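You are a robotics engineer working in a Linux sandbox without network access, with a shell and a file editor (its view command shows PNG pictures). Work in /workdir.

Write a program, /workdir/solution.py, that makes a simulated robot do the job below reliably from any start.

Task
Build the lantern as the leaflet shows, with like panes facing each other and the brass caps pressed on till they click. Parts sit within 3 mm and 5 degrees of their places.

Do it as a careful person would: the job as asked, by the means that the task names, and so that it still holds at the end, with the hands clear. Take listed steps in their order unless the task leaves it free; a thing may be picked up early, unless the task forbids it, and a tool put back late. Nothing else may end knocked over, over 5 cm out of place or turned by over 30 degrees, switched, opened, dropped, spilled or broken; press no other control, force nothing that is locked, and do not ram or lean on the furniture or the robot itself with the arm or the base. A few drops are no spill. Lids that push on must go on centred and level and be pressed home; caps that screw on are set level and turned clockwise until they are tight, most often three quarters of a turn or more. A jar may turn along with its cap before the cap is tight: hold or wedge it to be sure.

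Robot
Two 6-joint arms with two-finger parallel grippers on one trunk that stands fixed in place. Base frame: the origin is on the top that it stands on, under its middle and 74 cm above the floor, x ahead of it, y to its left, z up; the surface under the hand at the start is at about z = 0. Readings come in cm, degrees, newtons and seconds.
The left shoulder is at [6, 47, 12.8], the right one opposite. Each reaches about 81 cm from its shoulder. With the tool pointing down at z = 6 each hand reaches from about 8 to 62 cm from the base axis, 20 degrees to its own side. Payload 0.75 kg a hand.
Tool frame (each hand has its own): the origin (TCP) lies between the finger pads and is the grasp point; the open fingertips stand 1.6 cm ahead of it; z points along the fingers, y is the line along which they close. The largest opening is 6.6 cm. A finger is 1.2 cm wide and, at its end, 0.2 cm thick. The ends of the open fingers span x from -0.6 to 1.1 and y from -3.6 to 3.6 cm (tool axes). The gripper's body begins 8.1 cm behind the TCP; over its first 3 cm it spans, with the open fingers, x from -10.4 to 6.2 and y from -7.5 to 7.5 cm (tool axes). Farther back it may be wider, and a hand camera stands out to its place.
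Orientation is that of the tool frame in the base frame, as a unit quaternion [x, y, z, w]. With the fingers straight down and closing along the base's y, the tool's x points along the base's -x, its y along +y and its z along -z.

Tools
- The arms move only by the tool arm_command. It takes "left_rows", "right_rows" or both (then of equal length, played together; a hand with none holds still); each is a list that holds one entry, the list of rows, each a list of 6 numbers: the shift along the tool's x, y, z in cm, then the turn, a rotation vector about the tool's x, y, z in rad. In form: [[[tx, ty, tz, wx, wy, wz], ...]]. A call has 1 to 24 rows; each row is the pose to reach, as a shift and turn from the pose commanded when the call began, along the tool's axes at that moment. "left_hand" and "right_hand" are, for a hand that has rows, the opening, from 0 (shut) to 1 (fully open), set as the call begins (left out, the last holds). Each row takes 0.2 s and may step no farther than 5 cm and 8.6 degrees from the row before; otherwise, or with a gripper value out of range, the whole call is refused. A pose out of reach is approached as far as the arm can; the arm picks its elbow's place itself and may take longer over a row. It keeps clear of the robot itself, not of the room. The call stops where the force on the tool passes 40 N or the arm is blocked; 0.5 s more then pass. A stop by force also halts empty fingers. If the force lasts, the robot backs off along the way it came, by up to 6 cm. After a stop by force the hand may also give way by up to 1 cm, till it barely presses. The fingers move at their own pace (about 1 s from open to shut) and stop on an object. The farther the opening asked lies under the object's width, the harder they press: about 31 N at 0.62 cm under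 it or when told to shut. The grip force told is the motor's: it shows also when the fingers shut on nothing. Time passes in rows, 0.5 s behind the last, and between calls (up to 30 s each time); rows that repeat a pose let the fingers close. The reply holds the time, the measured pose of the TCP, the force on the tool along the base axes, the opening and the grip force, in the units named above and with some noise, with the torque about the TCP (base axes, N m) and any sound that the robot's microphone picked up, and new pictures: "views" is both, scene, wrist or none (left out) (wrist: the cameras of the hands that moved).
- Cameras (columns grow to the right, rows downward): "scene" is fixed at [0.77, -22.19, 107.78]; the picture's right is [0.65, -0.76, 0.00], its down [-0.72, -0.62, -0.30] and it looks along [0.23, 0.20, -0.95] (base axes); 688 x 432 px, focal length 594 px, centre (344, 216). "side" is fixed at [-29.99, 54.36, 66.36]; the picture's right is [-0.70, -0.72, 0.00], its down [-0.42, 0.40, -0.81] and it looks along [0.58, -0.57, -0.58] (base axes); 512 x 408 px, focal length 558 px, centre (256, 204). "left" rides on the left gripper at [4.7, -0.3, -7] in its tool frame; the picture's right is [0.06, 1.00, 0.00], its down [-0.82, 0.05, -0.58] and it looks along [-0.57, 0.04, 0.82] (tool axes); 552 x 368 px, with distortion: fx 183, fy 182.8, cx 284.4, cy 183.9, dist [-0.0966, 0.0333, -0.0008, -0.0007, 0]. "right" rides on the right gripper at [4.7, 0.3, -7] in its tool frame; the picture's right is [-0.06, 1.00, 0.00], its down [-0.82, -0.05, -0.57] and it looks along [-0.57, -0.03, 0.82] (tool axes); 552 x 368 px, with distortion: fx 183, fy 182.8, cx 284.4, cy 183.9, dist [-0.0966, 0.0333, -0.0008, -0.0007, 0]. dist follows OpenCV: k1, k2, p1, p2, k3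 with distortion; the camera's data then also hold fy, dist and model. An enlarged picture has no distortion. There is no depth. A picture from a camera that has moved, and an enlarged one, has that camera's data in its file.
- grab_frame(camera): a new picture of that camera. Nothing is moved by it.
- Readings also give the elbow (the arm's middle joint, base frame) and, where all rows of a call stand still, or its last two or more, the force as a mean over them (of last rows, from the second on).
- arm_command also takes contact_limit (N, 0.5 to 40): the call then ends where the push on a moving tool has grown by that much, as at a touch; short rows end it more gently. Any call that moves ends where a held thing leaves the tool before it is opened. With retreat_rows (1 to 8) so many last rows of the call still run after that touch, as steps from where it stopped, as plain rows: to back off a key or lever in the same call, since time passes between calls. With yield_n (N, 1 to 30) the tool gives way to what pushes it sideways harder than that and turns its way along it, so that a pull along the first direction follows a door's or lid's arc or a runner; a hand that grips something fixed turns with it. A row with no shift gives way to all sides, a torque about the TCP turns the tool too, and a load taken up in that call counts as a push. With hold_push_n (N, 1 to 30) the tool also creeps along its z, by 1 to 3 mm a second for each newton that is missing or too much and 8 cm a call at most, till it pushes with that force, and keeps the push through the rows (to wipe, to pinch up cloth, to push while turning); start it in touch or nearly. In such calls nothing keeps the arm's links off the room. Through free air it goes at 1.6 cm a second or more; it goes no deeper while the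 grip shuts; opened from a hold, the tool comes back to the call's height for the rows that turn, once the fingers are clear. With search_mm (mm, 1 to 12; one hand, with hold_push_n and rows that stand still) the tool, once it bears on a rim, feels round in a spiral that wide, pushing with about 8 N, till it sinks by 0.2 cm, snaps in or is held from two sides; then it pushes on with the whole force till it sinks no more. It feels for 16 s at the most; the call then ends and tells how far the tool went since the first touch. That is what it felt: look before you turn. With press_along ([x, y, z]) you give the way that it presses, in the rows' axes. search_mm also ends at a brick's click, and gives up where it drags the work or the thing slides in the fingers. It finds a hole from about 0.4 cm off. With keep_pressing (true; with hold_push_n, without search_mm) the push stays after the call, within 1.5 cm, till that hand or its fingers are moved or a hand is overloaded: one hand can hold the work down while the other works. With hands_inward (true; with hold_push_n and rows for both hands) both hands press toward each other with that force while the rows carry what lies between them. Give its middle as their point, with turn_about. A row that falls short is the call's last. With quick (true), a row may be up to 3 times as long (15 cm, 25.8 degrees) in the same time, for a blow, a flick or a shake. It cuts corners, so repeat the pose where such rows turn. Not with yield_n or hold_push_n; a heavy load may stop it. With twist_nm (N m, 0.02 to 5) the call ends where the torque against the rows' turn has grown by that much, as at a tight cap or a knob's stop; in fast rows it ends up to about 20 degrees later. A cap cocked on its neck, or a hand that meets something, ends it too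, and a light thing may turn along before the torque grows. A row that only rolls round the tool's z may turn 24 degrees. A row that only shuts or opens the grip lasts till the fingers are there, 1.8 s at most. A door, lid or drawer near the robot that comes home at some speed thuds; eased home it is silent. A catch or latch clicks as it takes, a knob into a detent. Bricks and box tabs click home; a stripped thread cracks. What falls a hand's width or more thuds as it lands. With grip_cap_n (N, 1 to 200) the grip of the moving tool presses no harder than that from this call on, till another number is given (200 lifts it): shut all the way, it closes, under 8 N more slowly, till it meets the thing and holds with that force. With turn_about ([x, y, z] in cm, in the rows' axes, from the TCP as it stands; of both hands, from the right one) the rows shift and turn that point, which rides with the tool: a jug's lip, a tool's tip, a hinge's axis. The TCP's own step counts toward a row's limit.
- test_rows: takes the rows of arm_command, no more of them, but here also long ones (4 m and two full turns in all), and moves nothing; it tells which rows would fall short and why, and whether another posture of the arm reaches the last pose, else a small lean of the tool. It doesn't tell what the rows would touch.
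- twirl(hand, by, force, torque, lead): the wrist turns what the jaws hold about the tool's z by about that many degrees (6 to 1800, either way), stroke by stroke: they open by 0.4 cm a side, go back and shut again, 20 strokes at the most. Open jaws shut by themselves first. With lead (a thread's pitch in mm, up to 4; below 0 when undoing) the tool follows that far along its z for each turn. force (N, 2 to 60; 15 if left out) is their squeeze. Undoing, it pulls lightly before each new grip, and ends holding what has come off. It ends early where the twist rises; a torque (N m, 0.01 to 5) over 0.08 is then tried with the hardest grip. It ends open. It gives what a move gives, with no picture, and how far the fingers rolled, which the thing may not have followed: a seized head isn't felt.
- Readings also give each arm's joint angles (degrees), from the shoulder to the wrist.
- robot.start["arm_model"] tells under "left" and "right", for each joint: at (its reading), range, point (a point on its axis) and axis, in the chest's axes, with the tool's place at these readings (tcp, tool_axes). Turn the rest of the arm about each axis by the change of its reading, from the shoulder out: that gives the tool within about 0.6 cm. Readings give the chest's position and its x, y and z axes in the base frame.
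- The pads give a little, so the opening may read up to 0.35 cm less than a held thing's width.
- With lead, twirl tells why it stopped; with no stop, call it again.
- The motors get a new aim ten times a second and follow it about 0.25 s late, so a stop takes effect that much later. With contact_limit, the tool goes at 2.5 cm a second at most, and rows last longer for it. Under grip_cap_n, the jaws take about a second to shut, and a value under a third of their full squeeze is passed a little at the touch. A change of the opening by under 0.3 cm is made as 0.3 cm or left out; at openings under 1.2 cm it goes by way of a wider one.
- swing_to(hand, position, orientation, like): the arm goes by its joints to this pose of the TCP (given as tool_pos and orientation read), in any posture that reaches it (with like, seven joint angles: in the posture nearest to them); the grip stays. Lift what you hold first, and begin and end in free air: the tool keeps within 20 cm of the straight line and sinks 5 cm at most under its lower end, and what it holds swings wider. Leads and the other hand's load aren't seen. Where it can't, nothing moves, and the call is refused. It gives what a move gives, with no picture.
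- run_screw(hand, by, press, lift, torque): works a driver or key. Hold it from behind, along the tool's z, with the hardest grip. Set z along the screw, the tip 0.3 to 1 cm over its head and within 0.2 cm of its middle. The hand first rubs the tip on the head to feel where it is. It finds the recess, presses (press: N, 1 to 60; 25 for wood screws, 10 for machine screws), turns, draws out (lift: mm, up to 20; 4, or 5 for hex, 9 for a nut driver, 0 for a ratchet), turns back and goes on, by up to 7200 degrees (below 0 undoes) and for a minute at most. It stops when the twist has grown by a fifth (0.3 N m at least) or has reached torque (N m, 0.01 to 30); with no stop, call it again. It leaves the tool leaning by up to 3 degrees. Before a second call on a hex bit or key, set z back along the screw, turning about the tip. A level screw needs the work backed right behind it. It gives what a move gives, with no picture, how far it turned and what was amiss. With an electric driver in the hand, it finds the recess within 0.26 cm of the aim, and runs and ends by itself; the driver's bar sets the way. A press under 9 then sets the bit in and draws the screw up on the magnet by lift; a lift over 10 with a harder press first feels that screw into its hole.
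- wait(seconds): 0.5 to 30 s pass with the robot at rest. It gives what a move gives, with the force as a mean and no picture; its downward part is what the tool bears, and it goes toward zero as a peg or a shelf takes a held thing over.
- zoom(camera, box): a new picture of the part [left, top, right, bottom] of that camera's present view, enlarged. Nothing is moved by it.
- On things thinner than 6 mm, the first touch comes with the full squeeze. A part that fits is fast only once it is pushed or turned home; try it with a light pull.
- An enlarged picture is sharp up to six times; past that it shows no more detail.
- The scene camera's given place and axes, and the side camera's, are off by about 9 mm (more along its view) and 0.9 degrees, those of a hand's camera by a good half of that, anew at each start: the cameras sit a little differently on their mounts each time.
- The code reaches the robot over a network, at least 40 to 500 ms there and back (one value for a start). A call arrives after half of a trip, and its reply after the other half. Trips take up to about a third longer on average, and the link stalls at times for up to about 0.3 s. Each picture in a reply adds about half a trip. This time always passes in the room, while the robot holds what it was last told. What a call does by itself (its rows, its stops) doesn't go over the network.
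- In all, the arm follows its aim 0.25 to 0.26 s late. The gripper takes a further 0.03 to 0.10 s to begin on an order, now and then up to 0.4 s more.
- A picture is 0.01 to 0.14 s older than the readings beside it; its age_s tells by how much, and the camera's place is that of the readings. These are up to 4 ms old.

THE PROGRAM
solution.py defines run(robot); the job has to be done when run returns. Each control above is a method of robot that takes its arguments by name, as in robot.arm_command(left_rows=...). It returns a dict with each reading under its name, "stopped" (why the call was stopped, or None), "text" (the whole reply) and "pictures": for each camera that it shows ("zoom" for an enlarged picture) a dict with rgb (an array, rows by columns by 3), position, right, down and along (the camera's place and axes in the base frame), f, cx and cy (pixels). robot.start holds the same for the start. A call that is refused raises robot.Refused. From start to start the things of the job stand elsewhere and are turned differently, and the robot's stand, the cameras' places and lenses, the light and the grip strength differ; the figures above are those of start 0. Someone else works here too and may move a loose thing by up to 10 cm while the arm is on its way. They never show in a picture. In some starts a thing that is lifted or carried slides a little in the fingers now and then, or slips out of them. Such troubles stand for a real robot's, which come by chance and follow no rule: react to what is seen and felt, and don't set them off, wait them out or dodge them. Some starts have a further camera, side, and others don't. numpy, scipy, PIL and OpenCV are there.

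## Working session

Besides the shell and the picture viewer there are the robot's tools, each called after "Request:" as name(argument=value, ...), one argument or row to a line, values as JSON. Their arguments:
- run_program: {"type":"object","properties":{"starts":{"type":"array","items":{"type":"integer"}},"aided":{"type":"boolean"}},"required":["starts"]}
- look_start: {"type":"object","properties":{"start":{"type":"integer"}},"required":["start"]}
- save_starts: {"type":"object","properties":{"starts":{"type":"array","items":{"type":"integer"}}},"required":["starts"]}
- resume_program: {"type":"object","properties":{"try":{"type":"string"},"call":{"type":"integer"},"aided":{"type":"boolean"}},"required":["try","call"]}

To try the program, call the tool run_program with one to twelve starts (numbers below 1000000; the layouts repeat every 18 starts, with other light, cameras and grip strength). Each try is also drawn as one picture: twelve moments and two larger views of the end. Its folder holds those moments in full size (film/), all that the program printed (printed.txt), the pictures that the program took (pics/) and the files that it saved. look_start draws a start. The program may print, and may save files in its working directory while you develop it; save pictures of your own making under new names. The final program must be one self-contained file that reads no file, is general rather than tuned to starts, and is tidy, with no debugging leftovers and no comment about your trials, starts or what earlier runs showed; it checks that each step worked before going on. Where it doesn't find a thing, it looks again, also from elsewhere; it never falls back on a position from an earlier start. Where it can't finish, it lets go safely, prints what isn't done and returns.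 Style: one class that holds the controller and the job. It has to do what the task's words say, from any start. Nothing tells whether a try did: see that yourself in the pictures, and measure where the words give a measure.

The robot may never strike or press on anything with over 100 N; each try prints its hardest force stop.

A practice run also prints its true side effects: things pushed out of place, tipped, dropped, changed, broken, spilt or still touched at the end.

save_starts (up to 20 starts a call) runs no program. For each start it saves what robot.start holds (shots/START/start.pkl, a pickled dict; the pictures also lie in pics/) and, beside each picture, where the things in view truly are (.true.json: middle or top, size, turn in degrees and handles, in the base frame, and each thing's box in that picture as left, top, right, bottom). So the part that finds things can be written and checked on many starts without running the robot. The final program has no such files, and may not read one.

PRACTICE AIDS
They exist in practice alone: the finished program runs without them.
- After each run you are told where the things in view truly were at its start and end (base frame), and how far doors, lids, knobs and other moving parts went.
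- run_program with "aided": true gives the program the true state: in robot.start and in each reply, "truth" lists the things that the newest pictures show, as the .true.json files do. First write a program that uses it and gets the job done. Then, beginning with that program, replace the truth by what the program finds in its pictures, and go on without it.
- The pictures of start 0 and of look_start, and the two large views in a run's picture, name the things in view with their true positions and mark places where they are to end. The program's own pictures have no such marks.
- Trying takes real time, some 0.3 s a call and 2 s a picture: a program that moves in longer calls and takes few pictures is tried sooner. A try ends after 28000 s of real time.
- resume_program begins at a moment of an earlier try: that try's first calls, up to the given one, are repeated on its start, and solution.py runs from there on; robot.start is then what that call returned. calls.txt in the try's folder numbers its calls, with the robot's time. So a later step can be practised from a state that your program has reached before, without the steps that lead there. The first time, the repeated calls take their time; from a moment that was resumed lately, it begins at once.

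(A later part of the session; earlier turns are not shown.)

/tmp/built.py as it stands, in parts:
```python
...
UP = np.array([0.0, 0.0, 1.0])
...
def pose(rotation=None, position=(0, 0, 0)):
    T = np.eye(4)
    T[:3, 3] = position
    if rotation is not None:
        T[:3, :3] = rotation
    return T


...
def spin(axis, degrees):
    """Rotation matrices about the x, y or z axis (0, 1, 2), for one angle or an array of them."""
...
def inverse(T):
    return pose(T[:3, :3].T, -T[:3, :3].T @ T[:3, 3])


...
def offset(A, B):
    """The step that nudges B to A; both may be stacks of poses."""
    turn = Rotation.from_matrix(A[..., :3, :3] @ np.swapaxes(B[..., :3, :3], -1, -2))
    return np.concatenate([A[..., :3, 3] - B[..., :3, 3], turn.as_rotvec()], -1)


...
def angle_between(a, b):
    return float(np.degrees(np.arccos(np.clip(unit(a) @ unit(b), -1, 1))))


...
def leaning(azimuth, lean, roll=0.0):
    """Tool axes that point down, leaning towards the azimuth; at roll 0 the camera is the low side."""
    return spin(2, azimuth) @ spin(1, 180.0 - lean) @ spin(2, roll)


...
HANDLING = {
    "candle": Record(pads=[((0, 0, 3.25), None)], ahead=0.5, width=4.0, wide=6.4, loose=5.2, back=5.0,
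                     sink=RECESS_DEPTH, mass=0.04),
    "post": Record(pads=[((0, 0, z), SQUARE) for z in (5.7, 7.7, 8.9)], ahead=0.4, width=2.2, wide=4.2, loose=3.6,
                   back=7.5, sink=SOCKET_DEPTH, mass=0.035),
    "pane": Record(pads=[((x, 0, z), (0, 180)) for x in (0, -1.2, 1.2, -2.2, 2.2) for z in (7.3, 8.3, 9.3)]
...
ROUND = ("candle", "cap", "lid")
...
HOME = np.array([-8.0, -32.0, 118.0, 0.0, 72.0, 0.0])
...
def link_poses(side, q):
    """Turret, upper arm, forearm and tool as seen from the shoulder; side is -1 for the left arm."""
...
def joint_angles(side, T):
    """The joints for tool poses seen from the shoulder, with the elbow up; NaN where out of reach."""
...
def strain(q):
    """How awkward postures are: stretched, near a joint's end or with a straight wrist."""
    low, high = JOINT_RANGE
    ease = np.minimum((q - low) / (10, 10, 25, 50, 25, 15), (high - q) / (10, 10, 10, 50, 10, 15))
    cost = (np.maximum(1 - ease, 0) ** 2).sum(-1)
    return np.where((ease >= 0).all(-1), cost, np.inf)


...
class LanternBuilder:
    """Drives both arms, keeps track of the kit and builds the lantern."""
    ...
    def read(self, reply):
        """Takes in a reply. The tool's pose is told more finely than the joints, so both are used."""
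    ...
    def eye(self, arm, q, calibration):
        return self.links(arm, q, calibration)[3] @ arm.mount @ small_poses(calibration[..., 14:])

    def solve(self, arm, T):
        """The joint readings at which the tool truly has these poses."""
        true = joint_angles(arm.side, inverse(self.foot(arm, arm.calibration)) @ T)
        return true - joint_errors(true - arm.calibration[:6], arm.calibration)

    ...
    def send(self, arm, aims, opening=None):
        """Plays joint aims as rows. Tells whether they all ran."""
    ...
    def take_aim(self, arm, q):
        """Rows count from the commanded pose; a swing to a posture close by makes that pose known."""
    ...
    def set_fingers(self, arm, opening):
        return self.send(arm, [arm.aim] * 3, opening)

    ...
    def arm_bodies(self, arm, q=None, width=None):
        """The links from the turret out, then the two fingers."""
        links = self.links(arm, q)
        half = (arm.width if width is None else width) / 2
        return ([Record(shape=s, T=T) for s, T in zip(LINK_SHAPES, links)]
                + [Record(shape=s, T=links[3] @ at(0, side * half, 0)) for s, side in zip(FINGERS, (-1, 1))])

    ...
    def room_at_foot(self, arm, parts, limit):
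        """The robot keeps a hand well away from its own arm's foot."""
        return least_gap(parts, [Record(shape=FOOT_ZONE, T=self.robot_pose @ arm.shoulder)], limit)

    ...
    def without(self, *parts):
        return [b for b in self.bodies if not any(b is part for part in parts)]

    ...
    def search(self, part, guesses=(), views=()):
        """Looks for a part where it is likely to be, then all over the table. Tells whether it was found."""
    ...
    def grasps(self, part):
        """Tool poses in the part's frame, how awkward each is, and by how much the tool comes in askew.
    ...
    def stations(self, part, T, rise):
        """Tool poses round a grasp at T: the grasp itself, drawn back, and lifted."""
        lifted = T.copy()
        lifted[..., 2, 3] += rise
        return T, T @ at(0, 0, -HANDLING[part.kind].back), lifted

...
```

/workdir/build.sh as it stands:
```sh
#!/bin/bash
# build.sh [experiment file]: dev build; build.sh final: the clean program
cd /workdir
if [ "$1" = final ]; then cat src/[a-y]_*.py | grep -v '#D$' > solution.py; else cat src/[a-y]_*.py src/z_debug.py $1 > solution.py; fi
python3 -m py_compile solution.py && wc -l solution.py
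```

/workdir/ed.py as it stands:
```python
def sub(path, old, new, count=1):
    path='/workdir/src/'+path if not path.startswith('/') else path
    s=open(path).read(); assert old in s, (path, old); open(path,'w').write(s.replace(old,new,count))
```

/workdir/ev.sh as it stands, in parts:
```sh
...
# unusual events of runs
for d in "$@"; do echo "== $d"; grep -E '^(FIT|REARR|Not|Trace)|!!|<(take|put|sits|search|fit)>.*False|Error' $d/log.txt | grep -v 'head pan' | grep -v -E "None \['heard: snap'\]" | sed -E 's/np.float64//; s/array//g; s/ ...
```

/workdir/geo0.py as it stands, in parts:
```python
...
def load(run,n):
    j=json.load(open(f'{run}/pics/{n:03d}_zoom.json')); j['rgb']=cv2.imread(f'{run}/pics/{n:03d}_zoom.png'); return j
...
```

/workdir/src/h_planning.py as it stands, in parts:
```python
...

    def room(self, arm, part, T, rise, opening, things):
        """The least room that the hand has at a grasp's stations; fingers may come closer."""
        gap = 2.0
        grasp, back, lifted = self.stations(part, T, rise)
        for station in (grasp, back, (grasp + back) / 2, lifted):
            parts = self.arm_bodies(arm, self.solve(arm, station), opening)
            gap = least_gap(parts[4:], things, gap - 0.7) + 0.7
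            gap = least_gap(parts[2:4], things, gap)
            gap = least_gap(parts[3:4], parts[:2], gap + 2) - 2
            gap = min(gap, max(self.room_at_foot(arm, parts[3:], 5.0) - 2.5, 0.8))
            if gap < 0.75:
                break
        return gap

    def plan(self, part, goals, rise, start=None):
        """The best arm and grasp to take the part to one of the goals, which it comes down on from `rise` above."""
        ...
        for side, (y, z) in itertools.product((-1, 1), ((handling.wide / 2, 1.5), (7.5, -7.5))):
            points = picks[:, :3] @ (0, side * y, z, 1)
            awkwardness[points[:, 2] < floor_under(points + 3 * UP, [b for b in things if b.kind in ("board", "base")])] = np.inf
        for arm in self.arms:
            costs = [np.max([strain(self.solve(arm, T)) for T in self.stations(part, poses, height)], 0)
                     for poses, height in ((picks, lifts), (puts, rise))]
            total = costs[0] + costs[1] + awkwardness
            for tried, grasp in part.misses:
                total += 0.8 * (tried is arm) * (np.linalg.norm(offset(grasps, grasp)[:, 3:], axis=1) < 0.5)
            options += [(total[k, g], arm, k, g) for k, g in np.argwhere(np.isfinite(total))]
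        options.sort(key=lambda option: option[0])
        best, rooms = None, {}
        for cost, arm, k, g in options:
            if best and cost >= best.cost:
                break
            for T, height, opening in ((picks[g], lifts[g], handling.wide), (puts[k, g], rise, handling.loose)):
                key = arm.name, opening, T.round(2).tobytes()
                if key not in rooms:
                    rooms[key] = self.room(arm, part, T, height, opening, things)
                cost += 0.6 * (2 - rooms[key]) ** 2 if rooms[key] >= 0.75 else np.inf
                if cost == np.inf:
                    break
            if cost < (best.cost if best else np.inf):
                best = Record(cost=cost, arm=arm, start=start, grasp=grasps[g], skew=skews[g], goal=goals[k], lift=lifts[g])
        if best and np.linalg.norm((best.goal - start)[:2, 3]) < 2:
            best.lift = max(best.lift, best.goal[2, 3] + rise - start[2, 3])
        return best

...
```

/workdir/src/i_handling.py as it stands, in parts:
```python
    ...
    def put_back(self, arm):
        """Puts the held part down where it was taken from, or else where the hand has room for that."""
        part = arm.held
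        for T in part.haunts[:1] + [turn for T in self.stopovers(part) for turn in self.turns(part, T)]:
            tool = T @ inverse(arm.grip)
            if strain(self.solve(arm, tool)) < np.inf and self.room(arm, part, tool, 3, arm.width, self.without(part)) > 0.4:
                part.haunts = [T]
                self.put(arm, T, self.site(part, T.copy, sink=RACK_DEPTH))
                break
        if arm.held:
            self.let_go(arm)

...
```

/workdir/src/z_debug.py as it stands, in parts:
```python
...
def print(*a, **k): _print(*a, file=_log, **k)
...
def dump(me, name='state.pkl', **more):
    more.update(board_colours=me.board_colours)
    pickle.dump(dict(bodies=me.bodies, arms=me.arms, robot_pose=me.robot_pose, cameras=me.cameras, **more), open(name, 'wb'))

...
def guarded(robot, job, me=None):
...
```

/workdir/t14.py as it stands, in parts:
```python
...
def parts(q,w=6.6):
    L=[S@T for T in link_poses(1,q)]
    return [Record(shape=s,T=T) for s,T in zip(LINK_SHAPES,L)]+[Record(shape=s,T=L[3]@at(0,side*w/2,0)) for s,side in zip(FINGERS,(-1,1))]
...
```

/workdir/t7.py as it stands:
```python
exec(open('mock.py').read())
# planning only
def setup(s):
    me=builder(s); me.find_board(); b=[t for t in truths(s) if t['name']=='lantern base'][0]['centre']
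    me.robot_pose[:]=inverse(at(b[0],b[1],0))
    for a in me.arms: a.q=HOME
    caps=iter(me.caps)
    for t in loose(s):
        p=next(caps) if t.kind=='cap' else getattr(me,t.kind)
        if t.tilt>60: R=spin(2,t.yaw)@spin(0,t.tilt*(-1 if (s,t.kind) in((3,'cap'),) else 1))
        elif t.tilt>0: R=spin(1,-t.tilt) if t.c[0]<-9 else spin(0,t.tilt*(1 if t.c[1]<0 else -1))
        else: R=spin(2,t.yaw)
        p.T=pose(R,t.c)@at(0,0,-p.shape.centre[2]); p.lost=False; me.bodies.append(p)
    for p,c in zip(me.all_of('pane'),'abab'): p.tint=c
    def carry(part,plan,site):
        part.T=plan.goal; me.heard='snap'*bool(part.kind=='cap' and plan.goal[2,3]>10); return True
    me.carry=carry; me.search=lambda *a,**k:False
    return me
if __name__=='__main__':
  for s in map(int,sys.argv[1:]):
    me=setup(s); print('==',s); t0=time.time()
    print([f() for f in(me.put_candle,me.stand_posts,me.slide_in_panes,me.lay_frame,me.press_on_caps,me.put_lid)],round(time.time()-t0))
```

```bash
cd /workdir; cat > /tmp/e1.py <<'EOF'
from ed import sub
sub('h_planning.py','''    def room(self, arm, part, T, rise, opening, things):
        """The least room that the hand has at a grasp's stations; fingers may come closer."""
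        gap = 2.0
''','''    def crowding(self, arm, part, T, rise, opening, things, least=0.75):
        """What the hand's lack of room at a grasp's stations costs; fingers may come closer than the rest."""
        gap, foot = 2.0, 4.5
''')
sub('h_planning.py','''            gap = min(gap, max(self.room_at_foot(arm, parts[3:], 5.0) - 2.5, 0.8))
            if gap < 0.75:
                break
        return gap
''','''            if gap < least:
                return np.inf
            foot = self.room_at_foot(arm, parts[3:], foot)
        return 0.6 * (2 - gap) ** 2 + 0.6 * min(4.5 - foot, 3) ** 2
''')
sub('h_planning.py','''                total += 0.8 * (tried is arm) * (np.linalg.norm(offset(grasps, grasp)[:, 3:], axis=1) < 0.5)
''','''                total += (tried is arm) * np.maximum(1 - np.linalg.norm(offset(grasps, grasp)[:, 3:], axis=1) / 0.7, 0)
''')
sub('h_planning.py','''        best, rooms = None, {}
''','''        best, known = None, {}
''')
sub('h_planning.py','''                if key not in rooms:
                    rooms[key] = self.room(arm, part, T, height, opening, things)
                cost += 0.6 * (2 - rooms[key]) ** 2 if rooms[key] >= 0.75 else np.inf
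''','''                if key not in known:
                    known[key] = self.crowding(arm, part, T, height, opening, things)
                cost += known[key]
''')
sub('i_handling.py','''            tool = T @ inverse(arm.grip)
            if strain(self.solve(arm, tool)) < np.inf and self.room(arm, part, tool, 3, arm.width, self.without(part)) > 0.4:
''','''            tool, things = T @ inverse(arm.grip), self.without(part)
            if strain(self.solve(arm, tool)) < np.inf and self.crowding(arm, part, tool, 3, arm.width, things, 0.4) < np.inf:
''')
EOF
python3 /tmp/e1.py; grep -n "self.room(" src/*.py; cat > t22.py <<'EOF'
exec(open('t7.py').read().split("if __name__")[0])
for s in map(int,sys.argv[1:]):
    me=setup(s); out=[]
    def carry(part,plan,site):
        T=plan.start@plan.grasp; foot=me.room_at_foot(plan.arm,me.arm_bodies(plan.arm,me.solve(plan.arm,T),HANDLING[part.kind].wide)[3:],9)
        if foot<4.5 or plan.cost>2.6 or part.kind in ROUND and plan.goal[2,3]<4 and np.linalg.norm(plan.goal[:2,3])>3: out.append('%s%s %s c%.1f lean%.0f foot%.1f%s'%(part.kind,plan.start[:2,3].round(0),plan.arm.name[0],plan.cost,angle_between(T[:3,2],-UP),foot,' (stop)'*bool(np.linalg.norm(plan.goal[:2,3])>9)))
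        part.T=plan.goal; return True
    me.carry=carry; o=sys.stdout; sys.stdout=open('/dev/null','w'); t0=time.time()
    r=[f() for f in(me.put_candle,me.stand_posts,me.slide_in_panes,me.lay_frame,me.press_on_caps,me.put_lid)]; sys.stdout=o
    print('==',s,all(r),round(time.time()-t0),' | '.join(out),flush=True)
EOF
(python3 t22.py 0 1 2 3 4 5 6 7 8 > /tmp/a.txt 2>&1 &) ; timeout 560 python3 t22.py 9 10 11 12 13 14 15 16 17; sleep 15; cat /tmp/a.txt
```

```text
== 9 True 101 
== 10 True 73 cap[ -8. -39.] r c1.3 lean15 foot4.2 | cap[-18. -16.] r c3.3 lean12 foot9.0
== 11 True 75 
== 12 True 95 cap[ -3. -46.] r c3.3 lean43 foot3.4
== 13 True 143 cap[-21. -24.] r c4.1 lean44 foot3.0 (stop)
== 0 True 146 cap[12.  0.] r c0.9 lean0 foot9.0 (stop)
== 1 True 114 
== 2 True 106 
== 3 True 95 candle[-18. -17.] r c0.3 lean0 foot4.5 | cap[  9. -46.] r c3.0 lean36 foot9.0
```

```bash
sleep 330; cat /tmp/a.txt; cd /workdir; pgrep -f t22.py; (timeout 240 python3 t22.py 14 15 )
```

```text
== 0 True 146 cap[12.  0.] r c0.9 lean0 foot9.0 (stop)
== 1 True 114 
== 2 True 106 
== 3 True 95 candle[-18. -17.] r c0.3 lean0 foot4.5 | cap[  9. -46.] r c3.0 lean36 foot9.0
== 4 True 124 cap[11. -0.] r c0.9 lean0 foot9.0 (stop) | cap[-16. -24.] r c1.5 lean15 foot3.6
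== 5 True 191 candle[-18.  -4.] l c2.2 lean10 foot9.0 (stop) | cap[10.  7.] l c1.1 lean0 foot9.0 (stop) | lid[-16. -24.] r c0.0 lean20 foot4.0
9675
== 14 True 81 
== 15 True 75 cap[-11. -35.] r c1.5 lean15 foot3.9
```

```bash
cd /workdir; timeout 400 python3 t22.py 16 17; sleep 30; tail -3 /tmp/a.txt; grep -E "FIT cap" runs/040_start229/log.txt | sed -E 's/np.float64//; s/array//g; s/ +/ /g' | cut -c1-120
```

```text
== 16 True 102 lid[-15. -35.] r c0.4 lean7 foot4.4
== 17 True 168 candle[17. 25.] l c2.7 lean10 foot9.0 (stop) | cap[14.  3.] r c1.3 lean15 foot9.0 (stop) | cap[11. -4.] r c0.9 lean0 foot9.0 (stop) | cap[-15. -20.] r c3.7 lean12 foot3.7
== 6 True 138 cap[11.  3.] r c1.0 lean0 foot9.0 (stop)
== 7 True 113 cap[-19. -22.] r c1.3 lean15 foot3.9 | cap[-17. -27.] r c4.0 lean15 foot2.5 (stop)
== 8 True 108 
FIT cap [-7.2 12.72 1.48] ('left', (1.18), ([-0.12, -0.23, -0.97]), ([-0.46, -0.85, 0.26]))
FIT cap [-9.62 1.4 1.66] ('right', (1.21), ([ 0.26, 0.01, -0.97]), ([0.97, 0.02, 0.26]))
FIT cap [ 16.53 -36.51 -0.25] ('right', (1.26), ([ 0., 0., -1.]), ([-0.94, -0.33, -0. ]))
FIT cap [-20.97 -24. 0.81] ('right', (2.78), ([ 0.03, -0.72, -0.69]), ([ 0.03, -0.69, 0.72]))
```

```bash
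cd /workdir; cat > t23.py <<'EOF'
exec(open('mock.py').read())
me=LanternBuilder.__new__(LanternBuilder); vars(me).update(pickle.load(open('runs/040_start223/st/0470.pkl','rb')))
cap=min(me.caps,key=lambda c:np.linalg.norm(c.T[:2,3]-(-17.33,-27.39))); things=me.without(cap)
print([(b.kind,b.T[:3,3].round(0)) for b in me.bodies if b.kind in ROUND])
G,awk,_=me.grasps(cap); rows=[]
for arm in me.arms:
  for g,a in zip(G,awk):
    T=cap.T@g; st=max(strain(me.solve(arm,S)) for S in me.stations(cap,T,2.4))
    if st==np.inf or np.isnan(st): continue
    parts=me.arm_bodies(arm,me.solve(arm,T),3.8); foot=[round(float(me.room_at_foot(arm,[p],9)),1) for p in parts[3:]]
    rows.append((min(foot),arm.name,angle_between(T[:3,2],-UP),T[:3,2].round(2),T[:3,0].round(2),round(float(st),2),foot,me.crowding(arm,cap,T,2.4,3.8,things),me.solve(arm,T).round(0)))
rows.sort(key=lambda r:-r[0])
for r in rows[:28]: print(r[1],'lean %.0f'%r[2],*r[3:])
print(len(rows))
EOF
python3 t23.py; for r in runs/018_start115 runs/019_start7 runs/018_start116 runs/018_start123 runs/015_start10; do echo $r; grep -B8 "meet the robot" $r/log.txt | grep -E "FIT|meet" | sed -E 's/np.float64//; s/array//g; s/ +/ /g' | cut -c1-170; done
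```

```text
[('lid', array([ 10., -41.,   1.])), ('candle', array([0., 0., 3.])), ('cap', array([ 5.,  5., 16.])), ('cap', array([ 5., -5., 16.])), ('cap', array([-5.,  5., 16.])), ('cap', array([-17., -27.,   0.]))]
right lean 53 [-0.46 -0.65 -0.6 ] [-0.35 -0.49  0.8 ] 0.0 [6.8, 2.7, 2.7] inf [ 59.  17. 134.   4.  83.   4.]
right lean 60 [-0.5  -0.71 -0.5 ] [-0.29 -0.4   0.87] 0.0 [8.0, 2.7, 3.0] inf [ 59.  22. 131.   4.  88.   3.]
right lean 60 [-0.3  -0.81 -0.5 ] [-0.18 -0.46  0.87] 0.0 [7.9, 3.2, 2.7] inf [ 67.  23. 130.  -1.  88.   0.]
right lean 15 [-0.15 -0.22 -0.96] [-0.56 -0.78  0.26] 0.0 [2.6, 2.7, 3.1] 2.906845315759558 [ 62. -16. 153.   3.  58.   7.]
right lean 15 [-0.09 -0.25 -0.96] [-0.34 -0.9   0.26] 0.0 [2.6, 3.0, 2.9] 2.984367394799063 [ 66. -16. 153.  -0.  58.  -1.]
right lean 38 [-0.36 -0.51 -0.79] [-0.46 -0.64  0.62] 0.0 [4.1, 2.5, 2.7] inf [ 59.   5. 141.   4.  73.   4.]
right lean 46 [-0.42 -0.59 -0.69] [-0.4  -0.56  0.72] 0.0 [5.5, 2.5, 2.5] inf [ 59.  11. 137.   4.  78.   4.]
right lean 28 [-0.17 -0.44 -0.88] [-0.31 -0.82  0.47] 0.0 [3.4, 2.7, 2.5] 3.2168267538984896 [ 67.  -4. 146.  -1.  67.  -1.]
right lean 38 [-0.22 -0.58 -0.78] [-0.28 -0.73  0.62] 0.0 [4.1, 2.7, 2.5] inf [ 67.   5. 141.  -1.  73.  -0.]
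right lean 53 [-0.28 -0.75 -0.6 ] [-0.21 -0.56  0.8 ] 0.0 [6.8, 3.1, 2.5] inf [ 67.  17. 133.  -1.  83.   0.]
right lean 46 [-0.56 -0.46 -0.69] [-0.54 -0.44  0.72] 0.0 [5.1, 2.4, 2.5] inf [ 51.  11. 138.   9.  77.   8.]
right lean 53 [-0.62 -0.51 -0.6 ] [-0.46 -0.38  0.8 ] 0.0 [6.3, 2.4, 2.7] inf [ 50.  16. 135.   9.  82.   7.]
right lean 60 [-0.67 -0.55 -0.5 ] [-0.39 -0.31  0.87] 0.0 [7.1, 2.4, 3.0] inf [ 50.  22. 132.  10.  86.   6.]
right lean 28 [-0.27 -0.39 -0.88] [-0.51 -0.72  0.47] 0.0 [3.4, 2.4, 2.7] 3.455438006135569 [ 60.  -4. 146.   4.  67.   5.]
right lean 15 [-0.03 -0.26 -0.96] [-0.09 -0.96  0.26] 0.0 [2.4, 3.4, 2.4] 3.4583371447740063 [ 70. -16. 153.  -4.  58. -10.]
right lean 38 [-0.48 -0.4  -0.79] [-0.61 -0.5   0.62] 0.0 [3.8, 2.3, 2.8] inf [ 52.   4. 142.   9.  72.   9.]
right lean 46 [-0.25 -0.68 -0.69] [-0.24 -0.65  0.72] 0.0 [5.5, 2.9, 2.3] inf [ 67.  11. 137.  -1.  79.   0.]
right lean 60 [-0.08 -0.86 -0.5 ] [-0.05 -0.49  0.87] 0.0 [7.5, 3.4, 2.3] inf [ 76.  22. 131.  -6.  87.  -2.]
right lean 28 [-0.36 -0.3  -0.88] [ 0.68  0.56 -0.47] 0.86 [2.9, 2.9, 2.1] inf [  54.   -5.  147.    8.   66. -169.]
right lean 38 [-0.06 -0.62 -0.78] [-0.08 -0.78  0.62] 0.0 [3.9, 2.9, 2.1] inf [ 74.   4. 141.  -6.  73.  -5.]
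right lean 53 [-0.08 -0.8  -0.6 ] [-0.06 -0.59  0.8 ] 0.0 [6.4, 3.4, 2.1] inf [ 76.  17. 134.  -6.  82.  -3.]
right lean 53 [-0.73 -0.33 -0.6 ] [-0.55 -0.24  0.8 ] 0.0 [4.9, 2.0, 3.1] inf [ 42.  15. 137.  14.  80.  10.]
right lean 60 [-0.79 -0.36 -0.5 ] [-0.45 -0.2   0.87] 0.0 [5.6, 2.0, 3.2] inf [ 41.  21. 134.  15.  85.   8.]
right lean 28 [-0.36 -0.3  -0.88] [-0.68 -0.56  0.47] 0.0 [3.4, 2.0, 2.8] inf [ 54.  -5. 147.   8.  66.  11.]
right lean 28 [-0.05 -0.47 -0.88] [-0.09 -0.88  0.47] 0.0 [3.4, 3.0, 2.0] 4.575343903090249 [ 73.  -4. 146.  -5.  66.  -6.]
right lean 46 [-0.66 -0.3  -0.69] [ 0.63  0.28 -0.72] 0.86 [4.2, 3.1, 1.9] inf [  43.    9.  140.   14.   76. -169.]
right lean 46 [-0.66 -0.3  -0.69] [-0.63 -0.28  0.72] 0.0 [4.3, 1.9, 3.1] inf [ 43.   9. 140.  14.  76.  11.]
right lean 38 [-0.56 -0.26 -0.79] [ 0.72  0.32 -0.62] 0.62 [3.0, 3.2, 1.8] inf [  44.    3.  144.   13.   71. -167.]
159
runs/018_start115
 !! t=144 None ["right hand out of reach, approached as far as the arm can: row 16 (row 16: the arm would meet the robot's body; short by 0.5 cm and 0.0 degrees)"]
 !! t=186 None ["right hand out of reach, approached as far as the arm can: row 11 (row 11: the arm would meet the robot's body; short by 0.7 cm and 8.0 degrees)"]
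 !! t=188 None ["right hand out of reach, approached as far as the arm can: row 2 (row 2: the arm would meet the robot's body; short by 0.3 cm and 4.0 degrees)"]
 !! t=189 None ["right hand out of reach, approached as far as the arm can: row 2 (row 2: the arm would meet the robot's body; short by 0.5 cm and 7.0 degrees)"]
runs/019_start7
right hand would fall short: row 22, 23, 24 (row 22: the arm would meet the robot's body; short by 0.4 cm and 0.0 degrees; no clear posture reaches the last pose from her
right hand would fall short: row 19, 20, 21, 22, 23, 24 (row 19: the arm would meet the robot's body; short by 0.7 cm and 0.0 degrees; no clear posture reaches the last p
right hand would fall short: row 21, 22, 23, 24 (row 21: the arm would meet the robot's body; short by 0.4 cm and 0.0 degrees; no clear posture reaches the last pose from
runs/018_start116
 !! t=110 None ["right hand out of reach, approached as far as the arm can: row 17 (row 17: the arm would meet the robot's body; short by 0.5 cm and 2.0 degrees)"]
 !! t=112 None ["right hand out of reach, approached as far as the arm can: row 1 (row 1: the arm would meet the robot's body; short by 0.5 cm and 2.0 degrees)"]
 !! t=148 None ["right hand out of reach, approached as far as the arm can: row 18 (row 18: the arm would meet the robot's body; short by 1.7 cm and 8.0 degrees)"]
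 !! t=149 None ["right hand out of reach, approached as far as the arm can: row 1 (row 1: the arm would meet the robot's body; short by 0.5 cm and 1.0 degrees)"]
 !! t=152 None ["right hand out of reach, approached as far as the arm can: row 4 (row 4: the arm would meet the robot's body; short by 0.5 cm and 4.0 degrees)"]
 !! t=206 None ["right hand out of reach, approached as far as the arm can: row 17 (row 17: the arm would meet the robot's body; short by 0.6 cm and 2.0 degrees)"]
 !! t=208 None ["right hand out of reach, approached as far as the arm can: row 1 (row 1: the arm would meet the robot's body; short by 0.5 cm and 2.0 degrees)"]
 !! t=210 None ["right hand out of reach, approached as far as the arm can: row 3 (row 3: the arm would meet the robot's body; short by 0.6 cm and 4.0 degrees)"]
runs/018_start123
FIT cap [-11.21 -34.75 1.52] ('right', (1.2), ([-0.26, 0.04, -0.97]), ([-0.96, 0.14, 0.26]))
 !! t=889 None ["right hand out of reach, approached as far as the arm can: row 2 (row 2: the arm would meet the robot's body; short by 0.4 cm and 0.0 degrees)"]
FIT cap [-11.22 -34.75 1.52] ('right', (1.26), ([-0.01, -0.26, -0.97]), ([-0.04, -0.97, 0.26]))
 !! t=923 None ["right hand out of reach, approached as far as the arm can: row 3 (row 3: the arm would meet the robot's body; short by 0.3 cm and 0.0 degrees)"]
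runs/015_start10
FIT cap [ -7.49 -39.23 1.55] ('right', (0.75), ([ 0., 0., -1.]), ([-0.03, -1. , -0. ]))
 !! t=995 None ["right hand out of reach, approached as far as the arm can: row 13 (row 13: the arm would meet the robot's body; short by 0.6 cm and 1.0 degrees)"]
FIT cap [ -7.49 -39.23 1.55] ('right', (0.75), ([-0., -0., -1.]), ([ 0.03, 1. , -0. ]))
 !! t=1009 None ["right hand out of reach, approached as far as the arm can: row 1 (row 1: the arm would meet the robot's body; short by 0.3 cm and 0.0 degrees)"]
```

```bash
cd /workdir; cat > x12.py <<'EOF'
import re, json
def job(me):
    arm = me.arms[1]; robot = me.robot
    me.take_aim(arm, arm.q + (0, -4, 0, 0, 0, 0))
    T0 = pose(leaning(235, 20, 0), (22, -28, 24)); q0 = joint_angles(1, inverse(arm.shoulder) @ T0)
    me.take_aim(arm, q0); out = []
    for opening, bearings, zs in ((3.8, (10, 40, 66, 90), (1.9,)), (3.8, (66,), (3.3, 5.0)), (6.4, (66,), (1.9,))):
        me.set_fingers(arm, opening)
        here = arm.shoulder @ link_poses(1, arm.aim)[3]
        for b, z, lean, da, roll in itertools.product(bearings, zs, (0, 15, 28, 40, 55), (-50, -25, 0, 25, 50), (0, 180)):
            R = leaning(b + 180 + da, lean, roll); d = spin(2, b)[:, 0]
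            if roll and abs(da) < 20: continue
            rs = np.linspace(18.5, 8.5, 21)
            P = [pose(R, np.r_[6, -47, z] + r * d) for r in rs]
            P = [pose(R, np.r_[6, -47, 14] + 26 * d), pose(R, np.r_[6, -47, z] + 24 * d)] + P
            rows = offset(inverse(here) @ np.array(P), np.eye(4))
            try: t = robot.test_rows(right_rows=[rows.tolist()])['text']
            except robot.Refused as e: t = 'REFUSED ' + str(e)
            out.append(dict(opening=opening, b=b, z=z, lean=lean, da=da, roll=roll, text=t[:600]))
    json.dump(out, open('guard.json', 'w'))
def run(robot): guarded(robot, job)
EOF
./build.sh x12.py
```

```text
2161 solution.py
```

Request:
run_program(
  starts=[7],
  aided=true,
)

```text
start 7: the program ran to its end; ended at 48 s after 320 calls; force stops 0; side effects: none; picture: runs/041_start7/film.png
truly, at the start (base frame, cm): battery candle middle [9.8, -0.8, 3.0], turned 45.0 degrees; grooved post middle [37.0, 28.0, 8.8], turned -90.0 degrees; grooved post middle [37.0, 21.5, 8.8], turned -90.0 degrees; grooved post middle [37.0, 15.0, 8.8], turned -90.0 degrees; grooved post middle [37.0, 8.5, 8.8], turned -90.0 degrees; orange resin pane middle [36.0, -24.5, 6.6], turned 0.0 degrees; teal resin pane middle [36.0, -30.7, 6.6], turned 0.0 degrees; orange resin pane middle [36.0, -36.9, 6.6], turned 0.0 degrees; teal resin pane middle [36.0, -43.1, 6.6], turned 0.0 degrees; lantern top frame middle [23.0, 20.0, 3.0], turned -90.0 degrees; lantern lid middle [38.9, -49.7, 3.0], turned 168.0 degrees; brass cap middle [39.1, -20.9, 2.4], turned 59.0 degrees; brass cap middle [17.6, -33.6, 2.4], turned 125.0 degrees; brass cap middle [9.7, -30.3, 1.0], turned 112.0 degrees; brass cap middle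 [11.2, -35.4, 1.0], turned 148.0 degrees; lantern base middle [28.5, -8.0, 2.9], turned -90.0 degrees
truly, at the end (base frame, cm): battery candle middle [9.8, -0.8, 3.0], turned 45.0 degrees; grooved post middle [37.0, 28.0, 8.8], turned -90.0 degrees; grooved post middle [37.0, 21.5, 8.8], turned -90.0 degrees; grooved post middle [37.0, 15.0, 8.8], turned -90.0 degrees; grooved post middle [37.0, 8.5, 8.8], turned -90.0 degrees; orange resin pane middle [36.0, -24.5, 6.6], turned 0.0 degrees; teal resin pane middle [36.0, -30.7, 6.6], turned 0.0 degrees; orange resin pane middle [36.0, -36.9, 6.6], turned 0.0 degrees; teal resin pane middle [36.0, -43.1, 6.6], turned 0.0 degrees; lantern top frame middle [23.0, 20.0, 3.0], turned -90.0 degrees; lantern lid middle [38.9, -49.7, 3.0], turned 168.0 degrees; brass cap middle [39.1, -20.9, 2.4], turned 59.0 degrees; brass cap middle [17.6, -33.6, 2.4], turned 125.0 degrees; brass cap middle [9.7, -30.3, 1.0], turned 112.0 degrees; brass cap middle [11.2, -35.4, 1.0], turned 148.0 degrees; lantern base middle [28.5, -8.0, 2.9], turned -90.0 degrees
[] snaps 0 cpu 1
```

```bash
cd /workdir; cat > t24.py <<'EOF'
import json,re,numpy as np,collections
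D=json.load(open('runs/041_start7/guard.json'))
rs=np.linspace(18.5,8.5,21)
if __name__=='__main__': print(D[0]['text']); print(D[30]['text'])
for d in D:
    m=re.search(r'fall short: row ([\d, ]+)\(row (\d+): ([^;]+);',d['text'])
    if not m: d['r']=None; d['why']='none'; continue
    rows=[int(x) for x in m.group(1).replace(',',' ').split()]; d['why']=m.group(3); d['r']=rs[rows[0]-3] if rows[0]>2 else None
if __name__=='__main__':
  print(collections.Counter(d['why'] for d in D))
  key=lambda d:(d['opening'],d['b'],d['z'])
  for k in dict.fromkeys(map(key,D)):
    print(k)
    for lean in (0,15,28,40,55):
        print('  lean',lean,' '.join('%s%d:%s%s'%('R' if d['roll'] else '',d['da'],d['r'],'' if 'body' in d['why'] else '*') for roll in (0,180) for d in D if key(d)==k and d['lean']==lean and d['roll']==roll))
EOF
python3 t24.py
```

```text
right hand would fall short: row 1, 2, 3, 4, 5, 6, 7, 8, 9, 10, 11, 12, 13, 14, 15, 16, 17, 18, 19, 20, 21, 22, 23 (row 1: joint 6 at its end (1 is at the shoulder); short by 19.9 cm and 95.0 degrees; no clear posture reaches the last pose from here)
right hand would fall short: row 16, 17, 18, 19, 20, 21, 22, 23 (row 16: the arm would meet the robot's body; short by 0.4 cm and 0.0 degrees; no clear posture reaches the last pose from here)
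Counter({'joint 6 at its end (1 is at the shoulder)': 175, "the arm would meet the robot's body": 140})
(3.8, 10, 1.9)
  lean 0 -50:None* -25:None* 0:None* 25:15.0 50:16.0 R-50:15.5 R-25:14.5 R25:15.0 R50:None*
  lean 15 -50:None* -25:None* 0:None* 25:13.5 50:15.0 R-50:14.5 R-25:13.0 R25:14.0 R50:None*
  lean 28 -50:None* -25:None* 0:None* 25:12.5 50:14.0 R-50:13.5 R-25:12.0 R25:12.5 R50:None*
  lean 40 -50:None* -25:None* 0:None* 25:12.5 50:13.5 R-50:13.0 R-25:12.0 R25:12.5 R50:None*
  lean 55 -50:None* -25:None* 0:None* 25:12.0 50:13.0 R-50:12.5 R-25:11.5 R25:12.0 R50:None*
(3.8, 40, 1.9)
  lean 0 -50:None* -25:None* 0:None* 25:14.5 50:16.0 R-50:16.5 R-25:15.0 R25:None* R50:None*
  lean 15 -50:None* -25:None* 0:None* 25:13.0 50:15.0 R-50:15.5 R-25:13.5 R25:None* R50:None*
  lean 28 -50:None* -25:None* 0:None* 25:12.5 50:14.0 R-50:14.5 R-25:13.0 R25:None* R50:None*
  lean 40 -50:None* -25:None* 0:None* 25:12.0 50:13.5 R-50:14.0 R-25:12.5 R25:None* R50:None*
  lean 55 -50:None* -25:None* 0:None* 25:11.5 50:13.0 R-50:13.5 R-25:12.5 R25:None* R50:None*
(3.8, 66, 1.9)
  lean 0 -50:None* -25:None* 0:None* 25:14.5 50:15.0 R-50:15.5 R-25:15.0 R25:None* R50:None*
  lean 15 -50:None* -25:None* 0:None* 25:12.5 50:13.5 R-50:15.0 R-25:13.5 R25:None* R50:None*
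  lean 28 -50:None* -25:None* 0:None* 25:11.5 50:13.0 R-50:14.0 R-25:12.5 R25:None* R50:None*
  lean 40 -50:None* -25:None* 0:None* 25:11.0 50:12.5 R-50:13.5 R-25:12.5 R25:None* R50:None*
  lean 55 -50:None* -25:None* 0:None* 25:11.0 50:12.0 R-50:13.0 R-25:12.0 R25:None* R50:None*
(3.8, 90, 1.9)
  lean 0 -50:None* -25:None* 0:None* 25:15.0 50:16.0 R-50:15.5 R-25:None* R25:None* R50:None*
  lean 15 -50:None* -25:None* 0:None* 25:13.5 50:15.0 R-50:14.0 R-25:None* R25:None* R50:None*
  lean 28 -50:None* -25:None* 0:None* 25:12.5 50:14.0 R-50:13.0 R-25:None* R25:None* R50:None*
  lean 40 -50:None* -25:None* 0:None* 25:12.0 50:13.5 R-50:12.5 R-25:None* R25:None* R50:None*
  lean 55 -50:None* -25:None* 0:None* 25:12.0 50:13.0 R-50:12.0 R-25:None* R25:None* R50:None*
(3.8, 66, 3.3)
  lean 0 -50:None* -25:None* 0:None* 25:14.0 50:15.0 R-50:15.5 R-25:15.0 R25:None* R50:None*
  lean 15 -50:None* -25:None* 0:None* 25:12.5 50:13.5 R-50:15.0 R-25:13.5 R25:None* R50:None*
  lean 28 -50:None* -25:None* 0:None* 25:11.5 50:13.0 R-50:14.0 R-25:13.0 R25:None* R50:None*
  lean 40 -50:None* -25:None* 0:None* 25:11.0 50:12.5 R-50:13.5 R-25:13.0 R25:None* R50:None*
  lean 55 -50:None* -25:None* 0:None* 25:11.0 50:12.5 R-50:13.0 R-25:13.0 R25:None* R50:None*
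(3.8, 66, 5.0)
  lean 0 -50:None* -25:None* 0:None* 25:13.5 50:14.0 R-50:15.0 R-25:14.0 R25:None* R50:None*
  lean 15 -50:None* -25:None* 0:None* 25:12.5 50:13.5 R-50:14.5 R-25:13.0 R25:None* R50:None*
  lean 28 -50:None* -25:None* 0:None* 25:11.5 50:13.0 R-50:14.0 R-25:13.0 R25:None* R50:None*
  lean 40 -50:None* -25:None* 0:None* 25:11.5 50:12.5 R-50:13.5 R-25:13.0 R25:None* R50:None*
  lean 55 -50:None* -25:None* 0:None* 25:12.0 50:13.0 R-50:13.0 R-25:13.0 R25:None* R50:None*
(6.4, 66, 1.9)
  lean 0 -50:None* -25:None* 0:None* 25:14.5 50:15.5 R-50:17.0 R-25:15.5 R25:None* R50:None*
  lean 15 -50:None* -25:None* 0:None* 25:13.0 50:15.0 R-50:16.0 R-25:14.0 R25:None* R50:None*
  lean 28 -50:None* -25:None* 0:None* 25:12.0 50:14.0 R-50:15.0 R-25:13.0 R25:None* R50:None*
  lean 40 -50:None* -25:None* 0:None* 25:11.5 50:13.5 R-50:14.5 R-25:13.0 R25:None* R50:None*
  lean 55 -50:None* -25:None* 0:None* 25:11.5 50:13.0 R-50:14.0 R-25:12.5 R25:None* R50:None*
```

```bash
cd /workdir; python3 - <<'EOF'
s=open('x12.py').read()
s=s.replace("T0 = pose(leaning(235, 20, 0), (22, -28, 24)); q0 = joint_angles(1, inverse(arm.shoulder) @ T0)\n    me.take_aim(arm, q0); out = []","me.send(arm, [HOME, np.array([45., -25, 130, 0, 70, 0])]); out = []; print(arm.q)")
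s=s.replace("(-50, -25, 0, 25, 50), (0, 180)):","(-50, -25, -10, 0, 10, 25, 50), (0,)):").replace("rs = np.linspace(18.5, 8.5, 21)","rs = np.linspace(16.5, 10.5, 21)").replace("(0, 15, 28, 40, 55)","(0, 15, 22, 28, 38, 55)")
open('x12.py','w').write(s)
EOF
./build.sh x12.py
```

```text
2160 solution.py
```

Request:
run_program(
  starts=[7],
  aided=true,
)

```text
start 7: the program ran to its end; ended at 1 s after 2 calls; force stops 0; side effects: none; picture: runs/042_start7/film.png
truly, at the start (base frame, cm): battery candle middle [9.8, -0.8, 3.0], turned 45.0 degrees; grooved post middle [37.0, 28.0, 8.8], turned -90.0 degrees; grooved post middle [37.0, 21.5, 8.8], turned -90.0 degrees; grooved post middle [37.0, 15.0, 8.8], turned -90.0 degrees; grooved post middle [37.0, 8.5, 8.8], turned -90.0 degrees; orange resin pane middle [36.0, -24.5, 6.6], turned 0.0 degrees; teal resin pane middle [36.0, -30.7, 6.6], turned 0.0 degrees; orange resin pane middle [36.0, -36.9, 6.6], turned 0.0 degrees; teal resin pane middle [36.0, -43.1, 6.6], turned 0.0 degrees; lantern top frame middle [23.0, 20.0, 3.0], turned -90.0 degrees; lantern lid middle [38.9, -49.7, 3.0], turned 168.0 degrees; brass cap middle [39.1, -20.9, 2.4], turned 59.0 degrees; brass cap middle [17.6, -33.6, 2.4], turned 125.0 degrees; brass cap middle [9.7, -30.3, 1.0], turned 112.0 degrees; brass cap middle [11.2, -35.4, 1.0], turned 148.0 degrees; lantern base middle [28.5, -8.0, 2.9], turned -90.0 degrees
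truly, at the end (base frame, cm): battery candle middle [9.8, -0.8, 3.0], turned 45.0 degrees; grooved post middle [37.0, 28.0, 8.8], turned -90.0 degrees; grooved post middle [37.0, 21.5, 8.8], turned -90.0 degrees; grooved post middle [37.0, 15.0, 8.8], turned -90.0 degrees; grooved post middle [37.0, 8.5, 8.8], turned -90.0 degrees; orange resin pane middle [36.0, -24.5, 6.6], turned 0.0 degrees; teal resin pane middle [36.0, -30.7, 6.6], turned 0.0 degrees; orange resin pane middle [36.0, -36.9, 6.6], turned 0.0 degrees; teal resin pane middle [36.0, -43.1, 6.6], turned 0.0 degrees; lantern top frame middle [23.0, 20.0, 3.0], turned -90.0 degrees; lantern lid middle [38.9, -49.7, 3.0], turned 168.0 degrees; brass cap middle [39.1, -20.9, 2.4], turned 59.0 degrees; brass cap middle [17.6, -33.6, 2.4], turned 125.0 degrees; brass cap middle [9.7, -30.3, 1.0], turned 112.0 degrees; brass cap middle [11.2, -35.4, 1.0], turned 148.0 degrees; lantern base middle [28.5, -8.0, 2.9], turned -90.0 degrees
EXC
[] snaps 0 cpu 0
```

```bash
cd /workdir; ls; ls src; wc -l src/*.py; cat build.sh; cat runs/042_start7/log.txt | tail -30
```

```text
__pycache__
build.sh
dev.py
dump.py
ed.py
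ev.sh
ex1.py
ex2.py
ex3.py
ex4.py
exlib.py
fitk.py
fr.py
geo0.py
kin0.py
lg.sh
meas.py
mock.py
pics
pnp1.py
pv.py
runs
sheet.py
shots
solution.py
src
start0
t1.py
t10.py
t11.py
t12.py
t13.py
t14.py
t15.py
t16.py
t17.py
t18.py
t19.py
t2.py
t20.py
t21.py
t22.py
t23.py
t24.py
t3.py
t4.py
t5.py
t6.py
t7.py
t8.py
t9.py
v
vis0.py
x1.py
x10.py
x11.py
x12.py
x2.py
x3.py
x4.py
x5.py
x6.py
x7.py
x8.py
x9.py
a_geometry.py
b_kit.py
c_edges.py
d_arm.py
e_control.py
f_looking.py
g_finding.py
h_planning.py
i_handling.py
j_job.py
y_run.py
z_debug.py
   218 src/a_geometry.py
   110 src/b_kit.py
   247 src/c_edges.py
   137 src/d_arm.py
   257 src/e_control.py
   210 src/f_looking.py
   178 src/g_finding.py
   129 src/h_planning.py
   258 src/i_handling.py
   252 src/j_job.py
     4 src/y_run.py
   140 src/z_debug.py
  2140 total
#!/bin/bash
# build.sh [experiment file]: dev build; build.sh final: the clean program
cd /workdir
if [ "$1" = final ]; then cat src/[a-y]_*.py | grep -v '#D$' > solution.py; else cat src/[a-y]_*.py src/z_debug.py $1 > solution.py; fi
python3 -m py_compile solution.py && wc -l solution.py
Traceback (most recent call last):
  File "solution.py", line 2124, in guarded
    try: job(me)
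         ~~~^^^^
  File "solution.py", line 2145, in job
    me.send(arm, [HOME, np.array([45., -25, 130, 0, 70, 0])]); out = []; print(arm.q)
    ~~~~~~~^^^^^^^^^^^^^^^^^^^^^^^^^^^^^^^^^^^^^^^^^^^^^^^^^^
  File "solution.py", line 798, in send
    reply = self.robot.arm_command(**{arm.name + "_rows": [rows.tolist()]}, **hand)
  File "solution.py", line 2104, in g
    DBG.calls += 1; return f(**k)
                           ~^^^^^
Refused: row 1 steps farther than a row can; nothing moved
STATE 2 t=1
```

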